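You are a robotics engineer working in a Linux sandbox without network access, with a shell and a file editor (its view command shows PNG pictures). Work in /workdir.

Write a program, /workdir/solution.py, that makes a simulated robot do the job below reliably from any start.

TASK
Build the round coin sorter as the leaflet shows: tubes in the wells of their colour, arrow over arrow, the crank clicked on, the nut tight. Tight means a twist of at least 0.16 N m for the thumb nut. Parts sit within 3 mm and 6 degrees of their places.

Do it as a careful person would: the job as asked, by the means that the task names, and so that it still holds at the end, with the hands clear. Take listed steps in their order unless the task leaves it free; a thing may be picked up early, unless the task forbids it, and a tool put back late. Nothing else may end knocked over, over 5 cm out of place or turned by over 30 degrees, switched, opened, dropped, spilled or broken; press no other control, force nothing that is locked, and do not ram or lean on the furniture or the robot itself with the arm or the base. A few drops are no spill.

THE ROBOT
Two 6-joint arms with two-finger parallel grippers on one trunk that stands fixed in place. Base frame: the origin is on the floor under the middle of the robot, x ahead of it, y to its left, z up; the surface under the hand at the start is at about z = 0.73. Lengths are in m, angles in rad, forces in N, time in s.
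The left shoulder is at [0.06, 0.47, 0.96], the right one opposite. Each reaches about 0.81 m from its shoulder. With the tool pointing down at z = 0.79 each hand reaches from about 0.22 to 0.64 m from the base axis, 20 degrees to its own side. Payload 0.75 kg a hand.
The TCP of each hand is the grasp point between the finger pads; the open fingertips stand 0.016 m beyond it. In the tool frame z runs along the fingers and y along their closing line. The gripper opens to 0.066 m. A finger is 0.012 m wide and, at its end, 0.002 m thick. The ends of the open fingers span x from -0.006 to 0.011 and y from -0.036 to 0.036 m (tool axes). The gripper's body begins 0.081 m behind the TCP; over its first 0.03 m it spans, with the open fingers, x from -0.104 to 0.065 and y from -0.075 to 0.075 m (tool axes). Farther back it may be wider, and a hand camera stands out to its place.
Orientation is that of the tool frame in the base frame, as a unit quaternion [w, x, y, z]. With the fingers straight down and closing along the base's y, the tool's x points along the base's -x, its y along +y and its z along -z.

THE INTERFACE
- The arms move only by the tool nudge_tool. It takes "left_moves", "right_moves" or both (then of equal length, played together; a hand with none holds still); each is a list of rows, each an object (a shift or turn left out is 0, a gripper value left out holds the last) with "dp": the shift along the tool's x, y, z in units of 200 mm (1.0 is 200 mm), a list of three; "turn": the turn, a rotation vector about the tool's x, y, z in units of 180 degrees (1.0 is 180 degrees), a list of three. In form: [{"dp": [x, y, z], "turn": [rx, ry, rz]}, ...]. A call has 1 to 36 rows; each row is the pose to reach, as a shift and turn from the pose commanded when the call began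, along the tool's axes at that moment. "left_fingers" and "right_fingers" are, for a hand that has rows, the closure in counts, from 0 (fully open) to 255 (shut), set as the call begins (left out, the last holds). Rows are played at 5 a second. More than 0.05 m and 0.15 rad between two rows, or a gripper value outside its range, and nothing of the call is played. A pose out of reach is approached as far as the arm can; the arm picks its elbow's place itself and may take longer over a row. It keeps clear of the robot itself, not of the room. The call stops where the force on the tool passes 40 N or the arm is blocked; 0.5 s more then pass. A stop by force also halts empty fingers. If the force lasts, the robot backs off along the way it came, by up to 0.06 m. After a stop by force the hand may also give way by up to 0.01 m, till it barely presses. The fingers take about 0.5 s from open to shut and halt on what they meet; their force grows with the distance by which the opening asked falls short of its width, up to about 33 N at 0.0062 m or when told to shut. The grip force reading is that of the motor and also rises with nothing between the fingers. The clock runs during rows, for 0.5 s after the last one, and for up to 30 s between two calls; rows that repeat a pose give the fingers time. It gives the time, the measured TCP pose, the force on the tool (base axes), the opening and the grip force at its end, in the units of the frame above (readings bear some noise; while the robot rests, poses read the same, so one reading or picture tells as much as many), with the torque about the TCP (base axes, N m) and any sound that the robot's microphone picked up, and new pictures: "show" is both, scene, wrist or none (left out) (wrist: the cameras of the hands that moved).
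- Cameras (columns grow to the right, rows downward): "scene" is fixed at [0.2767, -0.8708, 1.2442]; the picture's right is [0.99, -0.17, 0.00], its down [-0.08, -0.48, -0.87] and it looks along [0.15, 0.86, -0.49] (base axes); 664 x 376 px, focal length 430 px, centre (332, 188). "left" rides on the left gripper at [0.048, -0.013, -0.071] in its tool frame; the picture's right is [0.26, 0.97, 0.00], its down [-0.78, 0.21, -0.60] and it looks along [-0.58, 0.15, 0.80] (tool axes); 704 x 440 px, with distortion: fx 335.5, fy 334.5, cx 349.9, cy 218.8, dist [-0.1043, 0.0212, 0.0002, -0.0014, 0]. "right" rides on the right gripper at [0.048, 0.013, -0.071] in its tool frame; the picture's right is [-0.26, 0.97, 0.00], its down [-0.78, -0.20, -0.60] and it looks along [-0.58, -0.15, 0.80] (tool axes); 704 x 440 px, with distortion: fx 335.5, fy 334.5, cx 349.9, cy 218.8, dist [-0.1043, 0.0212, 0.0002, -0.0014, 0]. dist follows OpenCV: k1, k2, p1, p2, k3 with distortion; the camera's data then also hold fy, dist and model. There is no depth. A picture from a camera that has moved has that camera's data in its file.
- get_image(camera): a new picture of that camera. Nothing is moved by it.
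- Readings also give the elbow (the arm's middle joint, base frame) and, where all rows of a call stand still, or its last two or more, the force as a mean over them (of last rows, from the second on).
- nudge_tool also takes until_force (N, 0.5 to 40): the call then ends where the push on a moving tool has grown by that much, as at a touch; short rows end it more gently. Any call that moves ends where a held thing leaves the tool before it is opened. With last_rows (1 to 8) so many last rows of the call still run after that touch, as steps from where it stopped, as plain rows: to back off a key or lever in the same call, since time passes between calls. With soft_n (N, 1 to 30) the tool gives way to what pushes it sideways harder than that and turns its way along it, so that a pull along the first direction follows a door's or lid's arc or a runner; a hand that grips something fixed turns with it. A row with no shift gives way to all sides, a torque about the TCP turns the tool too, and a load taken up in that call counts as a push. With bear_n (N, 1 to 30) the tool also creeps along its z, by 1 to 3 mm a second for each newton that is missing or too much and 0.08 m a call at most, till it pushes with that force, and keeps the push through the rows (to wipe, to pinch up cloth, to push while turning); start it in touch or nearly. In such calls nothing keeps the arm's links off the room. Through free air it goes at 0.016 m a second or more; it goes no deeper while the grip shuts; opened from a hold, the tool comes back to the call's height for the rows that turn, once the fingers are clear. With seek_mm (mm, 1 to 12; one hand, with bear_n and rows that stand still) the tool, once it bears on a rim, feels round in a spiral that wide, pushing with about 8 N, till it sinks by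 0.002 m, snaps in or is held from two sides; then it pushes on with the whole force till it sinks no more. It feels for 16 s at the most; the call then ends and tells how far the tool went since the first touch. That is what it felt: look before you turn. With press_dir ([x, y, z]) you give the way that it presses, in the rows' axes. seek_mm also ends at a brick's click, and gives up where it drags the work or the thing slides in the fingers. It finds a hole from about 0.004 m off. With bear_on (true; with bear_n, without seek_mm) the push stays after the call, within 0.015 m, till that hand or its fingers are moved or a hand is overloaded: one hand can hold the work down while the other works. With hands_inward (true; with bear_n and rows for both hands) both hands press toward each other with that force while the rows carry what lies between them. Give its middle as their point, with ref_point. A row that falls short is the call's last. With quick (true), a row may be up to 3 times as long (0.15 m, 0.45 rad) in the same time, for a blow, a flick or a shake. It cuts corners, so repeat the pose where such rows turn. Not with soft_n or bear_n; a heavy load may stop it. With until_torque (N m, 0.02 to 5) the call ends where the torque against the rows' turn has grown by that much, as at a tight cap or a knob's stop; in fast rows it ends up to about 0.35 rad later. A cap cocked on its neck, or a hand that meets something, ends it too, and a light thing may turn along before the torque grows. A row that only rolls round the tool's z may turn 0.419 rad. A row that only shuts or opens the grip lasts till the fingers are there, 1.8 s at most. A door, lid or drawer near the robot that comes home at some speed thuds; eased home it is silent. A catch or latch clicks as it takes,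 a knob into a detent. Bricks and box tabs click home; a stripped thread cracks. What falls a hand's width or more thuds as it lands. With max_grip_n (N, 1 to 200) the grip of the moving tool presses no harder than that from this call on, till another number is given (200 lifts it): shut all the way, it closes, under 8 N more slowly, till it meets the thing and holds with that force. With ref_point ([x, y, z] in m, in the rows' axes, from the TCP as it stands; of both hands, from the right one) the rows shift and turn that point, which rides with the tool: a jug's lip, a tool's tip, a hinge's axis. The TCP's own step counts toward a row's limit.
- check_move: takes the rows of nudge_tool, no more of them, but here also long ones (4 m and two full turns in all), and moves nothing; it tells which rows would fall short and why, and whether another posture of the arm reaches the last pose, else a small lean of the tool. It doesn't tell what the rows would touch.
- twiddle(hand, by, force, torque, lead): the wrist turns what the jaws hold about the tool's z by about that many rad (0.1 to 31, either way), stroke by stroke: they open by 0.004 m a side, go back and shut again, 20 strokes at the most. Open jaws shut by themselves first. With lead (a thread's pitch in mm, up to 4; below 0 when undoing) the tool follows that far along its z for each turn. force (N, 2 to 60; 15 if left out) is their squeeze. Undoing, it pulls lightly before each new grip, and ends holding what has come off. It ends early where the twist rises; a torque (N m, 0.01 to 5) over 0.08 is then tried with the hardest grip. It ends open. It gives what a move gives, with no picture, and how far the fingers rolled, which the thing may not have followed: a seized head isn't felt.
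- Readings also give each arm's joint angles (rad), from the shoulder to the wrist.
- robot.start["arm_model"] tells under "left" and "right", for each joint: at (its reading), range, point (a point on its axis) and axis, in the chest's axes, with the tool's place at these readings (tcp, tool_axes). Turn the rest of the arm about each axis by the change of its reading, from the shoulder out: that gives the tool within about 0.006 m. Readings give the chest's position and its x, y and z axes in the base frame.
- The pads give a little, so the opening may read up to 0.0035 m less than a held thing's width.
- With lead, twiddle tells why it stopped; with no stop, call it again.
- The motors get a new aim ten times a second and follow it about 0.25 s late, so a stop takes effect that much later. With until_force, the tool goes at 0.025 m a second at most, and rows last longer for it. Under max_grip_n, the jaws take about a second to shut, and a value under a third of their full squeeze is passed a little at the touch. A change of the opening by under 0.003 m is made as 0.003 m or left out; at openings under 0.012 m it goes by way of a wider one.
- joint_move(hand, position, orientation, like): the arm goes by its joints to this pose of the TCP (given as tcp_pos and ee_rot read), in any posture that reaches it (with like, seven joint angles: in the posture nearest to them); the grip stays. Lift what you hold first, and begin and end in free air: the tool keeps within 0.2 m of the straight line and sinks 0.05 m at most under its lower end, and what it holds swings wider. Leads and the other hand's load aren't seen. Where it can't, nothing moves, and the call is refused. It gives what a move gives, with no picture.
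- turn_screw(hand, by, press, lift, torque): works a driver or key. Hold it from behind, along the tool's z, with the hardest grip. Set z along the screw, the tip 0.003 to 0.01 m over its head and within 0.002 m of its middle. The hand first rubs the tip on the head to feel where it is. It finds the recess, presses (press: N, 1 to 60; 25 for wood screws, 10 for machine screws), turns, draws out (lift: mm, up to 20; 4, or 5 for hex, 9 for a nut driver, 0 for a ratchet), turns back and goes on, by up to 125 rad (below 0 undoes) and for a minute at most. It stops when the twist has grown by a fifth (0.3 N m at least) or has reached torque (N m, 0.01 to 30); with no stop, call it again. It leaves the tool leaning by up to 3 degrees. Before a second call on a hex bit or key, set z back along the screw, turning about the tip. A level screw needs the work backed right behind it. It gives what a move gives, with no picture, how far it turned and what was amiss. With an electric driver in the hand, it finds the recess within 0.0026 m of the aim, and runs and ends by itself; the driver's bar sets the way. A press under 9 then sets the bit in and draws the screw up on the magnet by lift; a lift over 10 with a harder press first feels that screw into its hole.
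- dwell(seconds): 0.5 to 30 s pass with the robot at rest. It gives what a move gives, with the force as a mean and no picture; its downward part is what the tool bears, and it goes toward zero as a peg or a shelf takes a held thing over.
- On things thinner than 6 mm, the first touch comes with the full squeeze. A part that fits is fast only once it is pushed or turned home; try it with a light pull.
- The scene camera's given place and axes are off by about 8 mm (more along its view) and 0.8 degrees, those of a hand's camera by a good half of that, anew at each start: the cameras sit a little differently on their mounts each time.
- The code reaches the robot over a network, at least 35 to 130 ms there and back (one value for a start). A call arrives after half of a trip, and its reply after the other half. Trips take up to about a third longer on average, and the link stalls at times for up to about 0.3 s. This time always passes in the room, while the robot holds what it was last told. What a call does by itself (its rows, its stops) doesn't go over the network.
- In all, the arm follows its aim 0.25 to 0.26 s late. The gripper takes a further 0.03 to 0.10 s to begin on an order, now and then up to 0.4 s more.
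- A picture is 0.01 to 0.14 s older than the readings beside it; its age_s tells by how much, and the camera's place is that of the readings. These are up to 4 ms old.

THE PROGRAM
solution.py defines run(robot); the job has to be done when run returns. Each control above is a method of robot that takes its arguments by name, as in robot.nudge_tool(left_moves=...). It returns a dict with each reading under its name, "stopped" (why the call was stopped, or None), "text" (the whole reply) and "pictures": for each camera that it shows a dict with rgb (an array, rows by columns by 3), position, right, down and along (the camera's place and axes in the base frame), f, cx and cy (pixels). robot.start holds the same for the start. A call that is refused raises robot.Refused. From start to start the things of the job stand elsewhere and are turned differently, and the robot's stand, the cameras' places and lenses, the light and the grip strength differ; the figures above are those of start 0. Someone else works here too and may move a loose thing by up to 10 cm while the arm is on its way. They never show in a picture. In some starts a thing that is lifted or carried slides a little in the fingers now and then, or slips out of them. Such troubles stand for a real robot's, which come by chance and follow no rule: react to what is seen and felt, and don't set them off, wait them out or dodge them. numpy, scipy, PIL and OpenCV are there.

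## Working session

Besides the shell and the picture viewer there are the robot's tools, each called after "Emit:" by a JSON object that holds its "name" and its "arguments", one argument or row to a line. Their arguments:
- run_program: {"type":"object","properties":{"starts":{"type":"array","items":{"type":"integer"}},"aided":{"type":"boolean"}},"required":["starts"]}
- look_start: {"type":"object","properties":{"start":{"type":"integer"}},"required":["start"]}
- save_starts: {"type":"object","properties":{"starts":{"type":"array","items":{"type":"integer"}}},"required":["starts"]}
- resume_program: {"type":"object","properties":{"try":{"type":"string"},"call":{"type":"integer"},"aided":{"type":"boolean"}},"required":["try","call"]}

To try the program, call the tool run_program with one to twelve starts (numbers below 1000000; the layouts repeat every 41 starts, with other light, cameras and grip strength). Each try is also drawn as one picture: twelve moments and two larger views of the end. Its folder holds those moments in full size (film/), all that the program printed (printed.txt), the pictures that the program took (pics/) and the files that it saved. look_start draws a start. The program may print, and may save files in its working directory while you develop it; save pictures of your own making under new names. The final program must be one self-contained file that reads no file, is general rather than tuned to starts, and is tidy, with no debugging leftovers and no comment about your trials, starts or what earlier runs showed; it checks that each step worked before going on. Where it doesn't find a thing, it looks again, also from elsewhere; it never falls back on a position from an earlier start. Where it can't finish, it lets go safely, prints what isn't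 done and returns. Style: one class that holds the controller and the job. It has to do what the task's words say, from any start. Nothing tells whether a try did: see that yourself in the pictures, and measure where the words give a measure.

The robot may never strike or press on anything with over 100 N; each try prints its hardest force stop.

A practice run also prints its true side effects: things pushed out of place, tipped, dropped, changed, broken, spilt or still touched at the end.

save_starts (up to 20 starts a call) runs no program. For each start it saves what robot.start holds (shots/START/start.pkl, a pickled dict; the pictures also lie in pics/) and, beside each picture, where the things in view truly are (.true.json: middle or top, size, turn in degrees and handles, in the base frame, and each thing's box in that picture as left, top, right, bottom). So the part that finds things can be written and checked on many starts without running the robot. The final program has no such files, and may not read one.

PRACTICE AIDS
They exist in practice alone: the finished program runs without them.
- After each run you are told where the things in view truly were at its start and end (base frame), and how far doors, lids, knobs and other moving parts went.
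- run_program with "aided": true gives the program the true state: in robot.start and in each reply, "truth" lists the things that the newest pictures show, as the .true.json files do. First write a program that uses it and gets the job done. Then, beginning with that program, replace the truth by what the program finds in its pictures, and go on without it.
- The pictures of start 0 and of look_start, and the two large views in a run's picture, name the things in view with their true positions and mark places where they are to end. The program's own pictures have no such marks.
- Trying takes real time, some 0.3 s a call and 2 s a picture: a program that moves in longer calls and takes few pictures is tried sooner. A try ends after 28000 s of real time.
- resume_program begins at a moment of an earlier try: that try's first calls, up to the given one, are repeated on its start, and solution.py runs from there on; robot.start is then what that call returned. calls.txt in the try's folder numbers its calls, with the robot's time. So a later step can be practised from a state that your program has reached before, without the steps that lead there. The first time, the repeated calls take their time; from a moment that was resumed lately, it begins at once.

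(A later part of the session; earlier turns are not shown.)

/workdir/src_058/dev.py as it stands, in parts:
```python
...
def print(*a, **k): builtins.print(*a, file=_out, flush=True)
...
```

```bash
cd /workdir && cat src/d_job.py
```

```text
# ---------------------------------------------------------------- the controller and the job

BASE_TOP = 0.752              # defines the height of the program's own frame
TRAY_FLOOR = BASE_TOP - 18 * MM
PAD = np.array([1.5, 0, 10]) * MM          # the middle of a grip, in tool axes
WIDE_OPEN = 0.066
HOVER = 14 * MM               # how high over its mouth a part is aimed
PLUMB_REACH = 0.562           # how far out from the shoulder the hand can stand plumb on the nut
LOOSE = np.r_[5 * MM, 5 * MM, 1.5 * MM, 0.003, 0.003, 0.2]   # the play of a fit to a standing thing
TUMBLED = np.r_[LOOSE[:3], 0.02, 0.02, 0.2]                  # and to a fallen one
SNUG = 0.12                   # N m: more than a nut that still runs free ever reads
TIGHT = 0.24                  # N m: what the nut needs, the wrist's own friction and a margin

# The hand's swing from its natural heading, its tilt and lean (degrees), the camera's distance.
FIRST_VIEWS = ((50, 0, 0, 0.24), (0, 28, 0, 0.22), (-50, 0, 0, 0.24), (0, 0, 0, 0.21))
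CLOSE_VIEWS = ((15, 8, 18, 0.19), (70, 0, 0, 0.17), (0, 32, 0, 0.16), (-70, 0, 0, 0.17),
               (-15, 8, -18, 0.19))
# Where to look for the base, and for parts (mirrored for the right arm).
BASE_AIMS = ((0.45, 0), (0.45, 0.13), (0.45, -0.13), (0.56, 0), (0.34, 0))
PART_AIMS = ((0.40, 0.26), (0.54, 0.26), (0.40, 0.42), (0.54, 0.42), (0.30, 0.34), (0.42, 0.12),
             (0.42, 0.56), (0.62, 0.34), (0.58, 0.12), (0.56, 0.56), (0.28, 0.14), (0.28, 0.52))


class Slipped(RuntimeError):
    """The held part has left the fingers."""


class CoinSorterBuilder:
    """Controls both arms and builds the sorter. A step that can't be done raises RuntimeError."""

    def __init__(self, robot):
        self.robot = robot
        self.arms = [make_arm(side, robot.start) for side in ('right', 'left')]
        self.poses = {}          # where each thing was last seen
        self.built = ['base']    # what belongs to the sorter so far
        self.base_views = []     # what the arms are calibrated from
        self.base_moves = set()  # the numbers of the views that show the base in a new place
        self.stand = None        # where the sorter is to stand
        self.clearing = None     # a spot on a tray that is free once the big parts are in
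        self.builder = self.arms[1]   # the arm by whose camera the sorter's pose is known
        self.twist = 0.0         # what the nut was last turned with
        self.sounds = []
        self.note(robot.start)

    # ------------------------------------------------------------ moving

    def note(self, reading):
        self.reading = reading
        self.sounds.append(str(reading.get('heard')))
        for arm in self.arms:
            w, *xyz = reading[arm.side + '_ee_rot']
            pose = frame(reading[arm.side + '_tcp_pos'], Rotation.from_quat([*xyz, w]).as_matrix())
            angles = np.array(reading[arm.side + '_joint angles'])[JOINTS] * arm.sense
            arm.joints = solve_joints(arm, forward, pose, angles)
            arm.opening = reading[arm.side + '_opening']

    def tool(self, arm):
        return true_forward(arm, arm.joints)[0]

    def relax(self, arm):
        """Command what just bears the arm's weight: it stops pressing, and its command is known."""
        arm.command = arm.joints + lead(arm, arm.joints, np.zeros(6))
        pose = forward(arm, arm.command)[0]
        try:
            self.note(self.robot.joint_move(
                hand=arm.side, position=pose[:3, 3].tolist(),
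                orientation=np.roll(Rotation.from_matrix(pose[:3, :3]).as_quat(), 1).tolist(),
                like=self.reading[arm.side + '_joint angles']))
        except self.robot.Refused:
            arm.command = arm.joints

    def nudge(self, arm, steps, command, **options):
        """Play steps (shift and turn) that end at this joint command; tells whether all ran."""
        rows = [{'dp': (s[:3] / 0.2).tolist(), 'turn': (s[3:] / np.pi).tolist()} for s in steps]
        self.note(self.robot.nudge_tool(**{arm.side + '_moves': rows}, **options))
        arm.command = command
        lost = 'left the tool' in str(self.reading['stopped'])
        cut_short = self.reading['stopped'] or 'out of reach' in self.reading['text']
        if cut_short:
            self.relax(arm)
        if arm.held and (lost or arm.opening < SHAPES[arm.held].width / 4):
            name, arm.held = arm.held, None
            self.poses[name] = self.tool(arm) @ arm.grip
            raise Slipped(f'the {name} slipped out of the fingers')
        return not cut_short

    def play(self, arm, commands, opening=None):
        """Pass through a list of joint commands; tells whether the arm got to the last."""
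        rows, ahead, options = [arm.command], list(commands)[::-1], {}
        if opening is not None:
            options[arm.side + '_fingers'] = round(max(1 - opening / WIDE_OPEN, 0) * 255)
        while ahead:
            step = step_between(forward(arm, rows[-1])[0], forward(arm, ahead[-1])[0])
            if np.linalg.norm(step[:3]) > 0.047 or np.linalg.norm(step[3:]) > 0.14:
                ahead.append((rows[-1] + ahead[-1]) / 2)
            else:
                rows.append(ahead.pop())
        for first in range(1, len(rows), 36):
            chunk, origin = rows[first:first + 36], inverse(forward(arm, arm.command)[0])
            steps = [step_between(np.eye(4), origin @ forward(arm, row)[0]) for row in chunk]
            if not self.nudge(arm, steps, chunk[-1], **options):
                return False
        return True

    def roll(self, arm, angle, pace, **options):
        """Turn the wrist's last joint alone to this angle, by `pace` a row."""
        whole = angle - arm.command[5]
        angles = np.linspace(0, whole, int(abs(whole) / pace) + 2)
        steps = [np.r_[np.zeros(5), a] for a in [*angles[1:], whole]]
        return self.nudge(arm, steps, np.r_[arm.command[:5], angle], **options)

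    def follow(self, arm, path, free=True, opening=None):
        """Follow a joint path with leading commands; in free air, learn what lead it takes."""
        path, commands = np.vstack([arm.joints, path]), []
        for i, joints in enumerate(path):
            ahead = path[min(i + 3, len(path) - 1)] - path[max(i - 1, 0)]
            arm.direction = np.where(np.abs(ahead) > 0.002, np.sign(ahead), arm.direction)
            commands.append(joints + lead(arm, joints, arm.direction))
        done = self.play(arm, commands + commands[-1:], opening)
        if done and free and np.abs(path[-1] - arm.joints).max() > 0.04:
            self.relax(arm)
            return False
        if done and free:
            miss = 0.25 * np.clip(path[-1] - arm.joints, -0.008, 0.008)
            arm.friction += [miss * (arm.direction > 0), miss * (arm.direction < 0)]
        return done

    def glide(self, arm, goals, speed, free=True, opening=None):
        """Take the tool along straight lines through the goal poses."""
        start, joints, path = self.tool(arm), arm.joints, []
        for goal in goals:
            step = step_between(start, goal)
            count = int(max(np.linalg.norm(step[:3]) / (0.2 * speed),
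                            np.linalg.norm(step[3:]) / 0.1)) + 1
            shares = np.arange(1, count + 1) / count
            for share in shares - 0.1 * np.sin(2 * np.pi * shares):
                pose = within_reach(arm, moved(start, step * share))
                joints = solve_joints(arm, true_forward, pose, joints)
                path.append(joints)
            # Where the short way round would wind the wrist past its stop, it goes the long way.
            for joints, share in zip(path[-count:], shares * (wrap(joints[5]) - joints[5])):
                joints[5] += share
            start = goal
        return self.follow(arm, path, free, opening)

    def fly(self, arm, goal, opening=None):
        """Go to the goal by way of a height at which hand and load clear everything."""
        hang = 20 * MM + (SHAPES[arm.held].grips[0][0][2] if arm.held else 0)
        tops = [pose[2, 3] + form.height for form, pose in self.things(without=[arm.held])]
        height = max([TRAY_FLOOR + 0.092, *tops]) + hang + 12 * MM
        for _ in range(2):
            route = [raised(pose, height - pose[2, 3]) for pose in (self.tool(arm), goal)
                     if pose[2, 3] < height]
            if self.glide(arm, route + [goal], 0.16, opening=opening):
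                return
        raise RuntimeError(f'the {arm.side} arm was stopped on its way')

    def park(self, arm):
        spot = arm.shoulder * [1, 0.85, 0] + [0.27, 0, 1.0]
        if np.linalg.norm(self.tool(arm)[:3, 3] - spot) > 0.04:
            axes = pointing_down(heading(arm, spot), 0)
            self.fly(arm, frame(spot, axes), None if arm.held else WIDE_OPEN)

    def travel(self, arm, goal, opening=None):
        """Get the other arm out of the way and go to the goal."""
        self.park(self.arms[arm is self.arms[0]])
        self.fly(arm, goal, opening)

    def miss(self, arm, goal, point):
        """The shift that would bring the tool's `point` to where the goal has it, and the turn."""
        tool = self.tool(arm)
        return np.r_[carry(goal, point) - carry(tool, point), step_between(tool, goal)[3:]]

    def settle(self, arm, goal, point, tolerance):
        """Correct the command until the tool's `point` is over where the goal has it."""
        for _ in range(8):
            miss, going = self.miss(arm, goal, point), False
            if np.linalg.norm(miss[:2]) > 4 * MM or np.linalg.norm(miss[3:5]) > 1.5 * DEG:
                going = self.glide(arm, [goal], 0.04)
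            elif np.linalg.norm(miss[:2]) > tolerance or abs(miss[5]) > 0.45 * DEG:
                step = 0.8 * wrist_step(arm, point, miss[[0, 1, 5]])
                going = self.play(arm, [arm.command + step] * 2)
            if not going:
                break

    def about_to_sink(self, arm):
        """The arm's command, with the shoulder's friction taken up for a move downward."""
        return arm.command + (arm.joints + lead(arm, arm.joints, SINKING) - arm.command) * SINKING

    def lower(self, arm, goal, point, stride, steer=True):
        """Go down by strides until the tool's `point` is as low as the goal has it, or is held up.

        With `steer`, the wrist keeps it over its place on the way. Returns the height that lacks.
        """
        command, miss = self.about_to_sink(arm), self.miss(arm, goal, point)
        commanded = -miss[2]
        while -miss[2] > 1.2 * MM:
            pushing = self.reading[arm.side + '_contact_force'][2] > 8
            if -miss[2] - commanded > (6 if pushing else 13) * MM:
                break
            depth = min(-miss[2], stride)
            below = within_reach(arm, raised(true_forward(arm, command)[0], -depth), limit=0.594)
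            command = (solve_joints(arm, true_forward, below, command)
                       + steer * 0.8 * wrist_step(arm, point, miss[[0, 1, 5]]))
            ramp = np.linspace(arm.command, command, int(depth / (4 * MM)) + 2)[1:]
            going = self.play(arm, [*ramp, command])
            miss, commanded = self.miss(arm, goal, point), commanded - depth
            if not going:
                break
        return -miss[2]

    def sway_down(self, arm, point, depth):
        """Take the tool's `point` down slowly and in small circles, so that it finds a close fit.

        Only the shoulder goes down: the other joints would push aside what lands on the rim.
        """
        start, whole = self.about_to_sink(arm), -SINKING * depth / point_jacobian(arm, point)[2, 1]
        commands = []
        for share in np.linspace(0, 1, 35)[1:]:
            x, y = polar(2.5 * MM * min(10 * share, 1, 10 - 10 * share), 6 * 360 * share)
            commands.append(start + share * whole + wrist_step(arm, point, [x, y, 0]))
        self.play(arm, commands + commands[-1:])

    def is_borne(self, arm):
        """Press down lightly; tells whether something holds the tool up."""
        before, resting = self.tool(arm)[2, 3], self.about_to_sink(arm)
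        self.play(arm, [resting - SINKING * 9 * MM / point_jacobian(arm, PAD)[2, 1]] * 3)
        sunk = before - self.tool(arm)[2, 3]
        self.relax(arm)
        return sunk < 5 * MM

    def set_fingers(self, arm, opening):
        self.play(arm, [arm.command] * 3, opening)

    def nearer_arm(self, point):
        """The free arm that has the shorter way to the point."""
        return min(self.arms,
                   key=lambda arm: (bool(arm.held), np.linalg.norm(point - arm.shoulder)))

    # ------------------------------------------------------------ looking

    def things(self, names=None, without=()):
        return [(SHAPES[name], self.poses[name])
                for name in (self.poses if names is None else names) if name not in without]

    def look(self, arm):
        picture = self.robot.get_image(camera=arm.side)['pictures'][arm.side]
        joints = solve_joints(arm, forward, camera_pose(picture) @ inverse(arm.mount), arm.joints)
        view = make_view(picture, true_forward(arm, joints)[0], true_mount(arm), arm.opening,
                         arm.gains, 4 if arm.calibrated else 14)
        view.arm, view.joints = arm, joints
        return view

    def look_at(self, arm, target, distance, swing=0, tilt=0, lean=0):
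        """Go where the camera has the target between the open fingers, and take a picture.

        The hand tilts less than asked where that would bring it into line with the forearm.
        """
        eye = arm.mount[:3, 3]
        sight = np.array([10, 0, 16]) * MM - eye
        for tilt in range(tilt, -1, -4):
            axes = pointing_down(heading(arm, target) + swing * DEG, tilt * DEG, lean * DEG)
            pose = frame(target - axes @ (eye + distance * sight / np.linalg.norm(sight)), axes)
            if solve_joints(arm, true_forward, pose, arm.joints)[4] > 0.3:
                break
        self.travel(arm, within_reach(arm, pose, np.asarray(target)), WIDE_OPEN)
        return self.look(arm)

    def is_convincing(self, view, name, found, least_share=0.62):
        """Tell whether a fit shows the named part, loose on the table."""
        form, position = SHAPES[name], found.pose[:3, 3]
        # A pillar is the likeliest to be seen where there is none, so it crowds out only its kind.
        others = self.things(without=[name] if name in PILLARS else [name, *PILLARS])
        rivals = [Record(painted=form.painted, colour=SHAPES[tube].colour) for tube in TUBES
                  if name in TUBES and 0 < abs(SHAPES[tube].width - form.width) < 5 * MM]
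        return (found.share > least_share and found.colour > 0.35
                and -7 * MM < found.step[2] < 4 * MM
                and found.seen > (35 if found.whole > 0.7 else 100)
                and all(colour_match(view, r, found.pose[None]) < found.colour for r in rivals)
                and all(np.linalg.norm(position - p[:3, 3]) > 15 * MM for _, p in others))
< truncated lines 283-607 >
...e in TUBES][-1]
        for _ in range(0 if 'gauge plate' in self.built else 5):
            base, pose = self.poses['base'], self.poses[handle]
            if np.linalg.norm(self.stand[:2, 3] - base[:2, 3]) < tolerance:
                return
            arm = self.nearer_arm(base[:3, 3])
            if self.check_sorter(self.look_at(arm, base[:3, 3], 0.22), pose[:3, 3]):
                pose = self.poses[handle]
                goal = self.stand @ inverse(self.poses['base']) @ pose
                grip = self.plan_grip(arm, handle, goal)
                self.travel(arm, raised(pose @ grip, 0.04))
                if self.grasp(arm, SHAPES[handle], pose, grip):
                    self.drag(arm, goal @ grip)
                    shift = self.tool(arm) @ inverse(pose @ grip)
                    self.shift_sorter(upright((*shift[:2, 3], 0), yaw_of(shift)))
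                self.release(arm, handle)
            self.find_sorter()

    def drag(self, arm, goal):
        """Slide what the arm grips over the table, making up for the lag that friction brings."""
        start, lag = self.tool(arm), np.zeros(6)
        for share in (0.25, 0.5, 0.75, 1, 1):
            target = moved(start, share * step_between(start, goal))
            self.glide(arm, [moved(target, lag)], 0.04, free=False)
            lag[:2] = np.clip(lag + step_between(self.tool(arm), target), -0.025, 0.025)[:2]
        self.relax(arm)

    # ------------------------------------------------------------ assembling

    def check_grip(self, view):
        """Measure how the held part sits in the fingers."""
        arm, form = view.arm, HELD_SHAPES[view.arm.held]
        local = Record(**{**vars(view), 'camera': inverse(view.tool) @ view.camera})
        sorter = placed(self.things(self.built), inverse(view.tool))
        spread = np.r_[3 * MM, 1 * MM, 3 * MM, 2 * DEG, 5 * DEG, 3 * DEG]

        def fit_from(grip):
            return fit(local, [(form, grip)], spread, sorter, FAR, PAD)

        found = fit_from(arm.grip)
        if found.share < 0.8:
            spins = np.arange(-15, 16, 2.5) if form.period else [0]
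            turns = [frame(PAD, turn([0, pitch * DEG, 0]) @ turn(UP * spin * DEG))
                     for pitch in range(-24, 25, 3) for spin in spins]
            shifts = [frame(np.array([x, y, z]) * 1.5 * MM)
                      for x in range(-6, 7) for y in (-1, 0, 1) for z in range(-10, 11)]
            slides = (np.array(shifts)[:, None] @ turns).reshape(-1, 4, 4) @ frame(-PAD) @ arm.grip
            guesses = best_poses(local, [(form, np.eye(4))], slides, 1.2 * MM, 10, sorter)
            guesses += [arm.grip @ frame(UP * z * MM) for z in range(-15, 16, 3)]
            best = max(map(fit_from, guesses), key=lambda f: f.share)
            found = best if best.share > found.share + 0.1 else found
        if found.share > 0.55:
            arm.grip = found.pose
        return found

    def look_closely(self, arm, name):
        """The part's pose as the hand sees it from just above; None if it is no longer there."""
        form, pose = SHAPES[name], self.poses[name]
        tool = pose @ self.plan_grip(arm, name, self.seat_of(name))
        self.travel(arm, tool @ frame(UP * -(0.035 + form.height - form.grips[0][0][2])), WIDE_OPEN)
        view, sorter = self.look(arm), self.things(self.built)
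        if np.linalg.norm(pose[:2, 3] - self.seat_of(name)[:2, 3]) < 10 * MM:
            # The part is in its place already, but may sit high or askew there.
            found = fit(view, [(form, pose)], np.r_[[3 * MM] * 3, [2 * DEG] * 3], sorter, FAR)
            return found.pose if found.share > 0.45 else None
        found = fit(view, [(form, pose)], LOOSE, sorter, FAR)
        if found.share > 0.72 and found.seen > 60:
            return standing(form, found.pose)
        return self.spot(view, name, pose[:3, 3], 12 * MM)

    def pick(self, arm, name):
        """Take the part and lift it; tells whether it is held."""
        pose = self.look_closely(arm, name)
        if pose is None:
            self.recover(name)
            return False
        self.poses[name] = pose
        if not self.grasp(arm, SHAPES[name], pose, self.plan_grip(arm, name, self.seat_of(name))):
            self.release(arm, name)
            return False
        arm.held, arm.grip = name, inverse(self.tool(arm)) @ pose
        self.glide(arm, [raised(self.tool(arm), 20 * MM)], 0.03, free=False)
        return True

    def set_down(self, arm, pose):
        """Steer the held part down into this pose from above; returns the height that lacks."""
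        entry, foot, goal = SHAPES[arm.held].entry, arm.grip[:3, 3], pose @ inverse(arm.grip)
        above = raised(goal, entry + 1.5 * MM)
        if arm.held in TUBES:
            sinking = point_jacobian(arm, foot)[:3] @ SINKING
            above = frame(sinking / sinking[2] * 3 * MM) @ raised(goal, entry)
        self.settle(arm, raised(goal, entry + HOVER), foot, 3 * MM)
        if self.lower(arm, above, foot, 4 * MM) > 5 * MM:
            return -self.miss(arm, goal, foot)[2]
        self.settle(arm, above, foot, 0.9 * MM)
        if arm.held in TUBES:
            self.sway_down(arm, foot, 6.5 * MM - self.miss(arm, above, foot)[2])
        return self.lower(arm, goal, foot, 5 * MM, steer=False)

    def insert(self, arm, name):
        """Bring the held part over its place, aim it by the camera and lower it home."""
        form, hidden = SHAPES[name], False

        def hovering():
            return raised(self.seat_of(name), form.entry + HOVER) @ inverse(arm.grip)

        def sorter_is_there():
            view = self.look(arm)
            self.check_grip(view)
            mouth = self.seat_of(name)[:3, 3] + UP * form.entry
            return self.check_sorter(view, mouth, [(form, view.tool @ arm.grip)])

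        for attempt in range(10):
            self.travel(arm, hovering())
            if not sorter_is_there() and not hidden:
                hidden = self.find_sorter() < 4 * MM
                if stretch(arm, hovering()) > REACH:
                    self.pull_sorter(12 * MM)
                continue
            home = self.set_down(arm, self.seat_of(name)) < min(3.5 + 0.7 * attempt, 7) * MM
            if home and (sorter_is_there() or self.is_borne(arm)):
                # That look measured the grip anew: the part may stand on the rim after all.
                pose = self.tool(arm) @ arm.grip
                if pose[2, 3] - self.seat_of(name)[2, 3] < 7 * MM:
                    self.poses[name] = pose
                    return
            hidden = False
            self.glide(arm, [hovering()], 0.03, free=False)
        raise RuntimeError(f'the {name} does not go into its place')

    def click_on(self, arm):
        """Push the held crank straight down, harder and harder; tells whether it snapped on."""
        give = true_forward(arm, arm.joints)[1][2] / STIFFNESS
        resting, before = arm.joints + lead(arm, arm.joints, SINKING), len(self.sounds)
        snapped = False
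        for force in np.arange(8, 34, 3):
            played = self.play(arm, [resting - give * force] * 3)
            snapped = any('snap' in sound or 'click' in sound for sound in self.sounds[before:])
            if snapped or not played:
                break
        self.play(arm, [resting] * 2)
        return snapped

    def tighten(self, arm):
        """Turn the held nut on by small steps and return the twist that it takes.

        Only a few steps follow once it resists: the fingers would wring themselves off it.
        """
        twists = [0, 0]
        while (arm.command[5] < ROLL_LIMIT and min(twists[-2:]) < TIGHT and len(twists) < 16
               and sum(twist > SNUG for twist in twists) < 4):
            self.roll(arm, arm.command[5] + 0.04, 0.1)
            twists.append(self.reading[arm.side + '_wrist_torque'][2])
        return min(twists[-2:])

    def grip_nut(self, arm):
        """Wind the wrist back and take the nut, plumb over it; tells whether it is held."""
        form = SHAPES['thumb nut']
        self.roll(arm, -ROLL_LIMIT, 0.4)
        tool, spot = self.tool(arm), carry(self.seat_of('thumb nut'), [0, 0, 11 * MM])
        yaw = np.arctan2(-tool[0, 1], tool[1, 1])
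        plumb = within_reach(arm, frame(spot, pointing_down(yaw, 0)))
        if abs(tool[2, 3] - spot[2]) > 2.5 * MM:
            self.glide(arm, [plumb], 0.03)
        self.settle(arm, plumb, PAD * UP, 1.2 * MM)
        self.set_fingers(arm, 0)
        return abs(arm.opening - form.width) < 4 * MM

    def screw_on(self):
        """Run the nut down with the wrist, stroke by stroke; tells whether it is then tight."""
        form, self.twist = SHAPES['thumb nut'], 0.0
        spot = self.seat_of('thumb nut')[:3, 3]
        arm = self.nearer_arm(spot)
        if not self.check_sorter(self.look_at(arm, spot, 0.16), spot):
            self.find_sorter()
            return False
        spot = self.seat_of('thumb nut')[:3, 3] + UP * 45 * MM
        self.travel(arm, frame(spot, pointing_down(heading(arm, spot), 0)), form.width + form.slack)
        for _ in range(12):
            if self.twist >= TIGHT or not self.grip_nut(arm):
                break
            if self.twist > SNUG or not self.roll(arm, ROLL_LIMIT - 0.4, 0.2, until_torque=0.1):
                self.twist = self.tighten(arm)
            self.set_fingers(arm, form.width + form.slack)
        self.release(arm, 'thumb nut')
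        self.builder = arm
        return self.twist >= TIGHT

    def inspect(self, arm, name, depth=0.0):
        """Tell by looking whether the part sits in its place; None if it isn't there at all."""
        form, verdict = SHAPES[name], None
        spread = np.r_[1 * MM, 1 * MM, 2 * MM, 1 * DEG, 1 * DEG, 5 * DEG]
        for swing in (0, 50, -50):
            top = carry(self.seat_of(name), UP * form.height)
            view = self.look_at(arm, top, 0.21, swing, tilt=8)
            if not self.check_sorter(view, top, [(form, self.seat_of(name))]):
                self.poses[name] = self.seat_of(name)
                self.find_sorter([name])
                continue
            place, sorter = raised(self.seat_of(name), -depth), self.things(self.built, [name])
            guesses = [raised(place, height) @ upright((0, 0, 0), yaw * DEG)
                       for height in np.arange(0, form.entry + 4 * MM, 4 * MM)
                       for yaw in ((0, 10, 20) if name == 'thumb nut' else (0,))]
            fits = [fit(view, [(form, guess)], spread, sorter) for guess in guesses]
            for found in fits:
                found.seated = np.linalg.norm(found.pose[:3, 3] - place[:3, 3]) < 2.6 * MM
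            found = max(fits, key=lambda f: f.share + 0.08 * f.seated)
            if found.share > 0.5:
                self.poses[name], verdict = found.pose, found.seated
            if verdict:
                break
        return verdict

    def take_over(self, arm, name):
        """Let the arm see the sorter from where it will hold the part, which may hide it then."""
        mouth = raised(self.seat_of(name), SHAPES[name].entry)
        self.travel(arm, raised(mouth, 30 * MM) @ self.plan_grip(arm, name, self.seat_of(name)))
        if self.check_sorter(self.look(arm), mouth[:3, 3]):
            self.builder = arm
        else:
            self.find_sorter()

    def fit_part(self, name):
        """One attempt to take the part and put it in; tells whether it then sits in its place."""
        self.pull_sorter(30 * MM)
        arm = self.nearer_arm(self.poses[name][:3, 3])
        if arm is not self.builder:
            self.take_over(arm, name)
        try:
            if not self.pick(arm, name):
                return False
            self.insert(arm, name)
            clicked = name == 'crank' and self.click_on(arm)
        except Slipped:
            if np.linalg.norm((self.poses[name] - self.seat_of(name))[:2, 3]) > 12 * MM:
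                self.recover(name)
                return False
            # It was over its place, so it may have dropped in.
            self.poses[name], clicked = self.seat_of(name), False
        self.release(arm, name)
        seated = self.inspect(arm, name)
        # A crank that has clicked and a nut on its thread would lift what is under them: they stay.
        return {'crank': clicked, 'thumb nut': seated is not None}.get(name, seated)

    def mount(self, name):
        if name not in self.poses:
            self.recover(name)
        for _ in range(6):
            if self.fit_part(name):
                self.built.append(name)
                return
        raise RuntimeError(f'the {name} could not be put in')

    def prepare(self):
        right, left = self.arms
        for arm in self.arms:
            self.relax(arm)
        self.calibrate(FIRST_VIEWS)
        self.survey(left, [*TUBES, *PILLARS, 'coin wheel'])
        self.survey(right, ['gauge plate', 'hopper ring', 'crank', 'collar', 'thumb nut'])
        pillars = sorted((self.poses.pop(name) for name in PILLARS if name in self.poses),
                         key=lambda pose: np.linalg.norm(pose[:3, 3] - left.shoulder))
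        self.poses.update(zip(PILLARS, pillars))
        self.stand = self.working_spot()
        big = [self.poses[name] for name in ('gauge plate', 'hopper ring') if name in self.poses]
        self.clearing = np.mean(big or [self.stand], axis=0)[:2, 3]
        self.pull_sorter(12 * MM)
        self.calibrate(CLOSE_VIEWS)

    def build(self):
        self.prepare()
        for name in PARTS:
            self.mount(name)
        if not any(self.screw_on() for _ in range(3)):
            raise RuntimeError('the thumb nut did not come tight')
        if not self.inspect(self.builder, 'thumb nut', THREAD):
            raise RuntimeError('the thumb nut is tight, but was not seen down on the collar')

    def withdraw(self, arm):
        """Put back what the arm still holds, let go, and take the hand clear."""
        name = arm.held
        if name:
            above = raised(self.poses[name], SHAPES[name].entry + HOVER)
            self.travel(arm, above @ inverse(arm.grip))
            self.set_down(arm, self.poses[name])
            self.release(arm, name)
        self.park(arm)

    def run(self):
        try:
            self.build()
        except (RuntimeError, self.robot.Refused) as error:
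            missing = [name for name in PARTS if name not in self.built]
            print(f'Not done: {error}. Parts not in place: {", ".join(missing) or "none"}.')
        else:
            print(f'The coin sorter is built, and its nut is tight at {self.twist:.2f} N m.')
        for arm in sorted(self.arms, key=lambda arm: not arm.held):
            try:
                self.withdraw(arm)
            except (RuntimeError, self.robot.Refused) as error:
                print(f'The {arm.side} hand is not clear: {error}.')


def run(robot):
    CoinSorterBuilder(robot).run()
```

```bash
cd /workdir && sed -i 's|spread = np.r_\[1 \* MM, 1 \* MM, 2 \* MM, 1 \* DEG, 1 \* DEG, 5 \* DEG\]|spread = np.r_[0.5 * MM, 0.5 * MM, 2 * MM, 0.5 * DEG, 0.5 * DEG, 5 * DEG]|' src/d_job.py && cat src/a_geom.py src/b_vision.py src/c_arm.py src/d_job.py > solution.py && cp solution.py final_060.py && rm -rf src_060 && cp -r src src_060 && diff final_058.py solution.py; python3 -c "import solution; print('ok')"; awk 'length>100' solution.py | wc -l; python3 t51.py 058
```

```text
1484c1484
<         spread = np.r_[1 * MM, 1 * MM, 2 * MM, 1 * DEG, 1 * DEG, 5 * DEG]
---
>         spread = np.r_[0.5 * MM, 0.5 * MM, 2 * MM, 0.5 * DEG, 0.5 * DEG, 5 * DEG]
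ok
0
```

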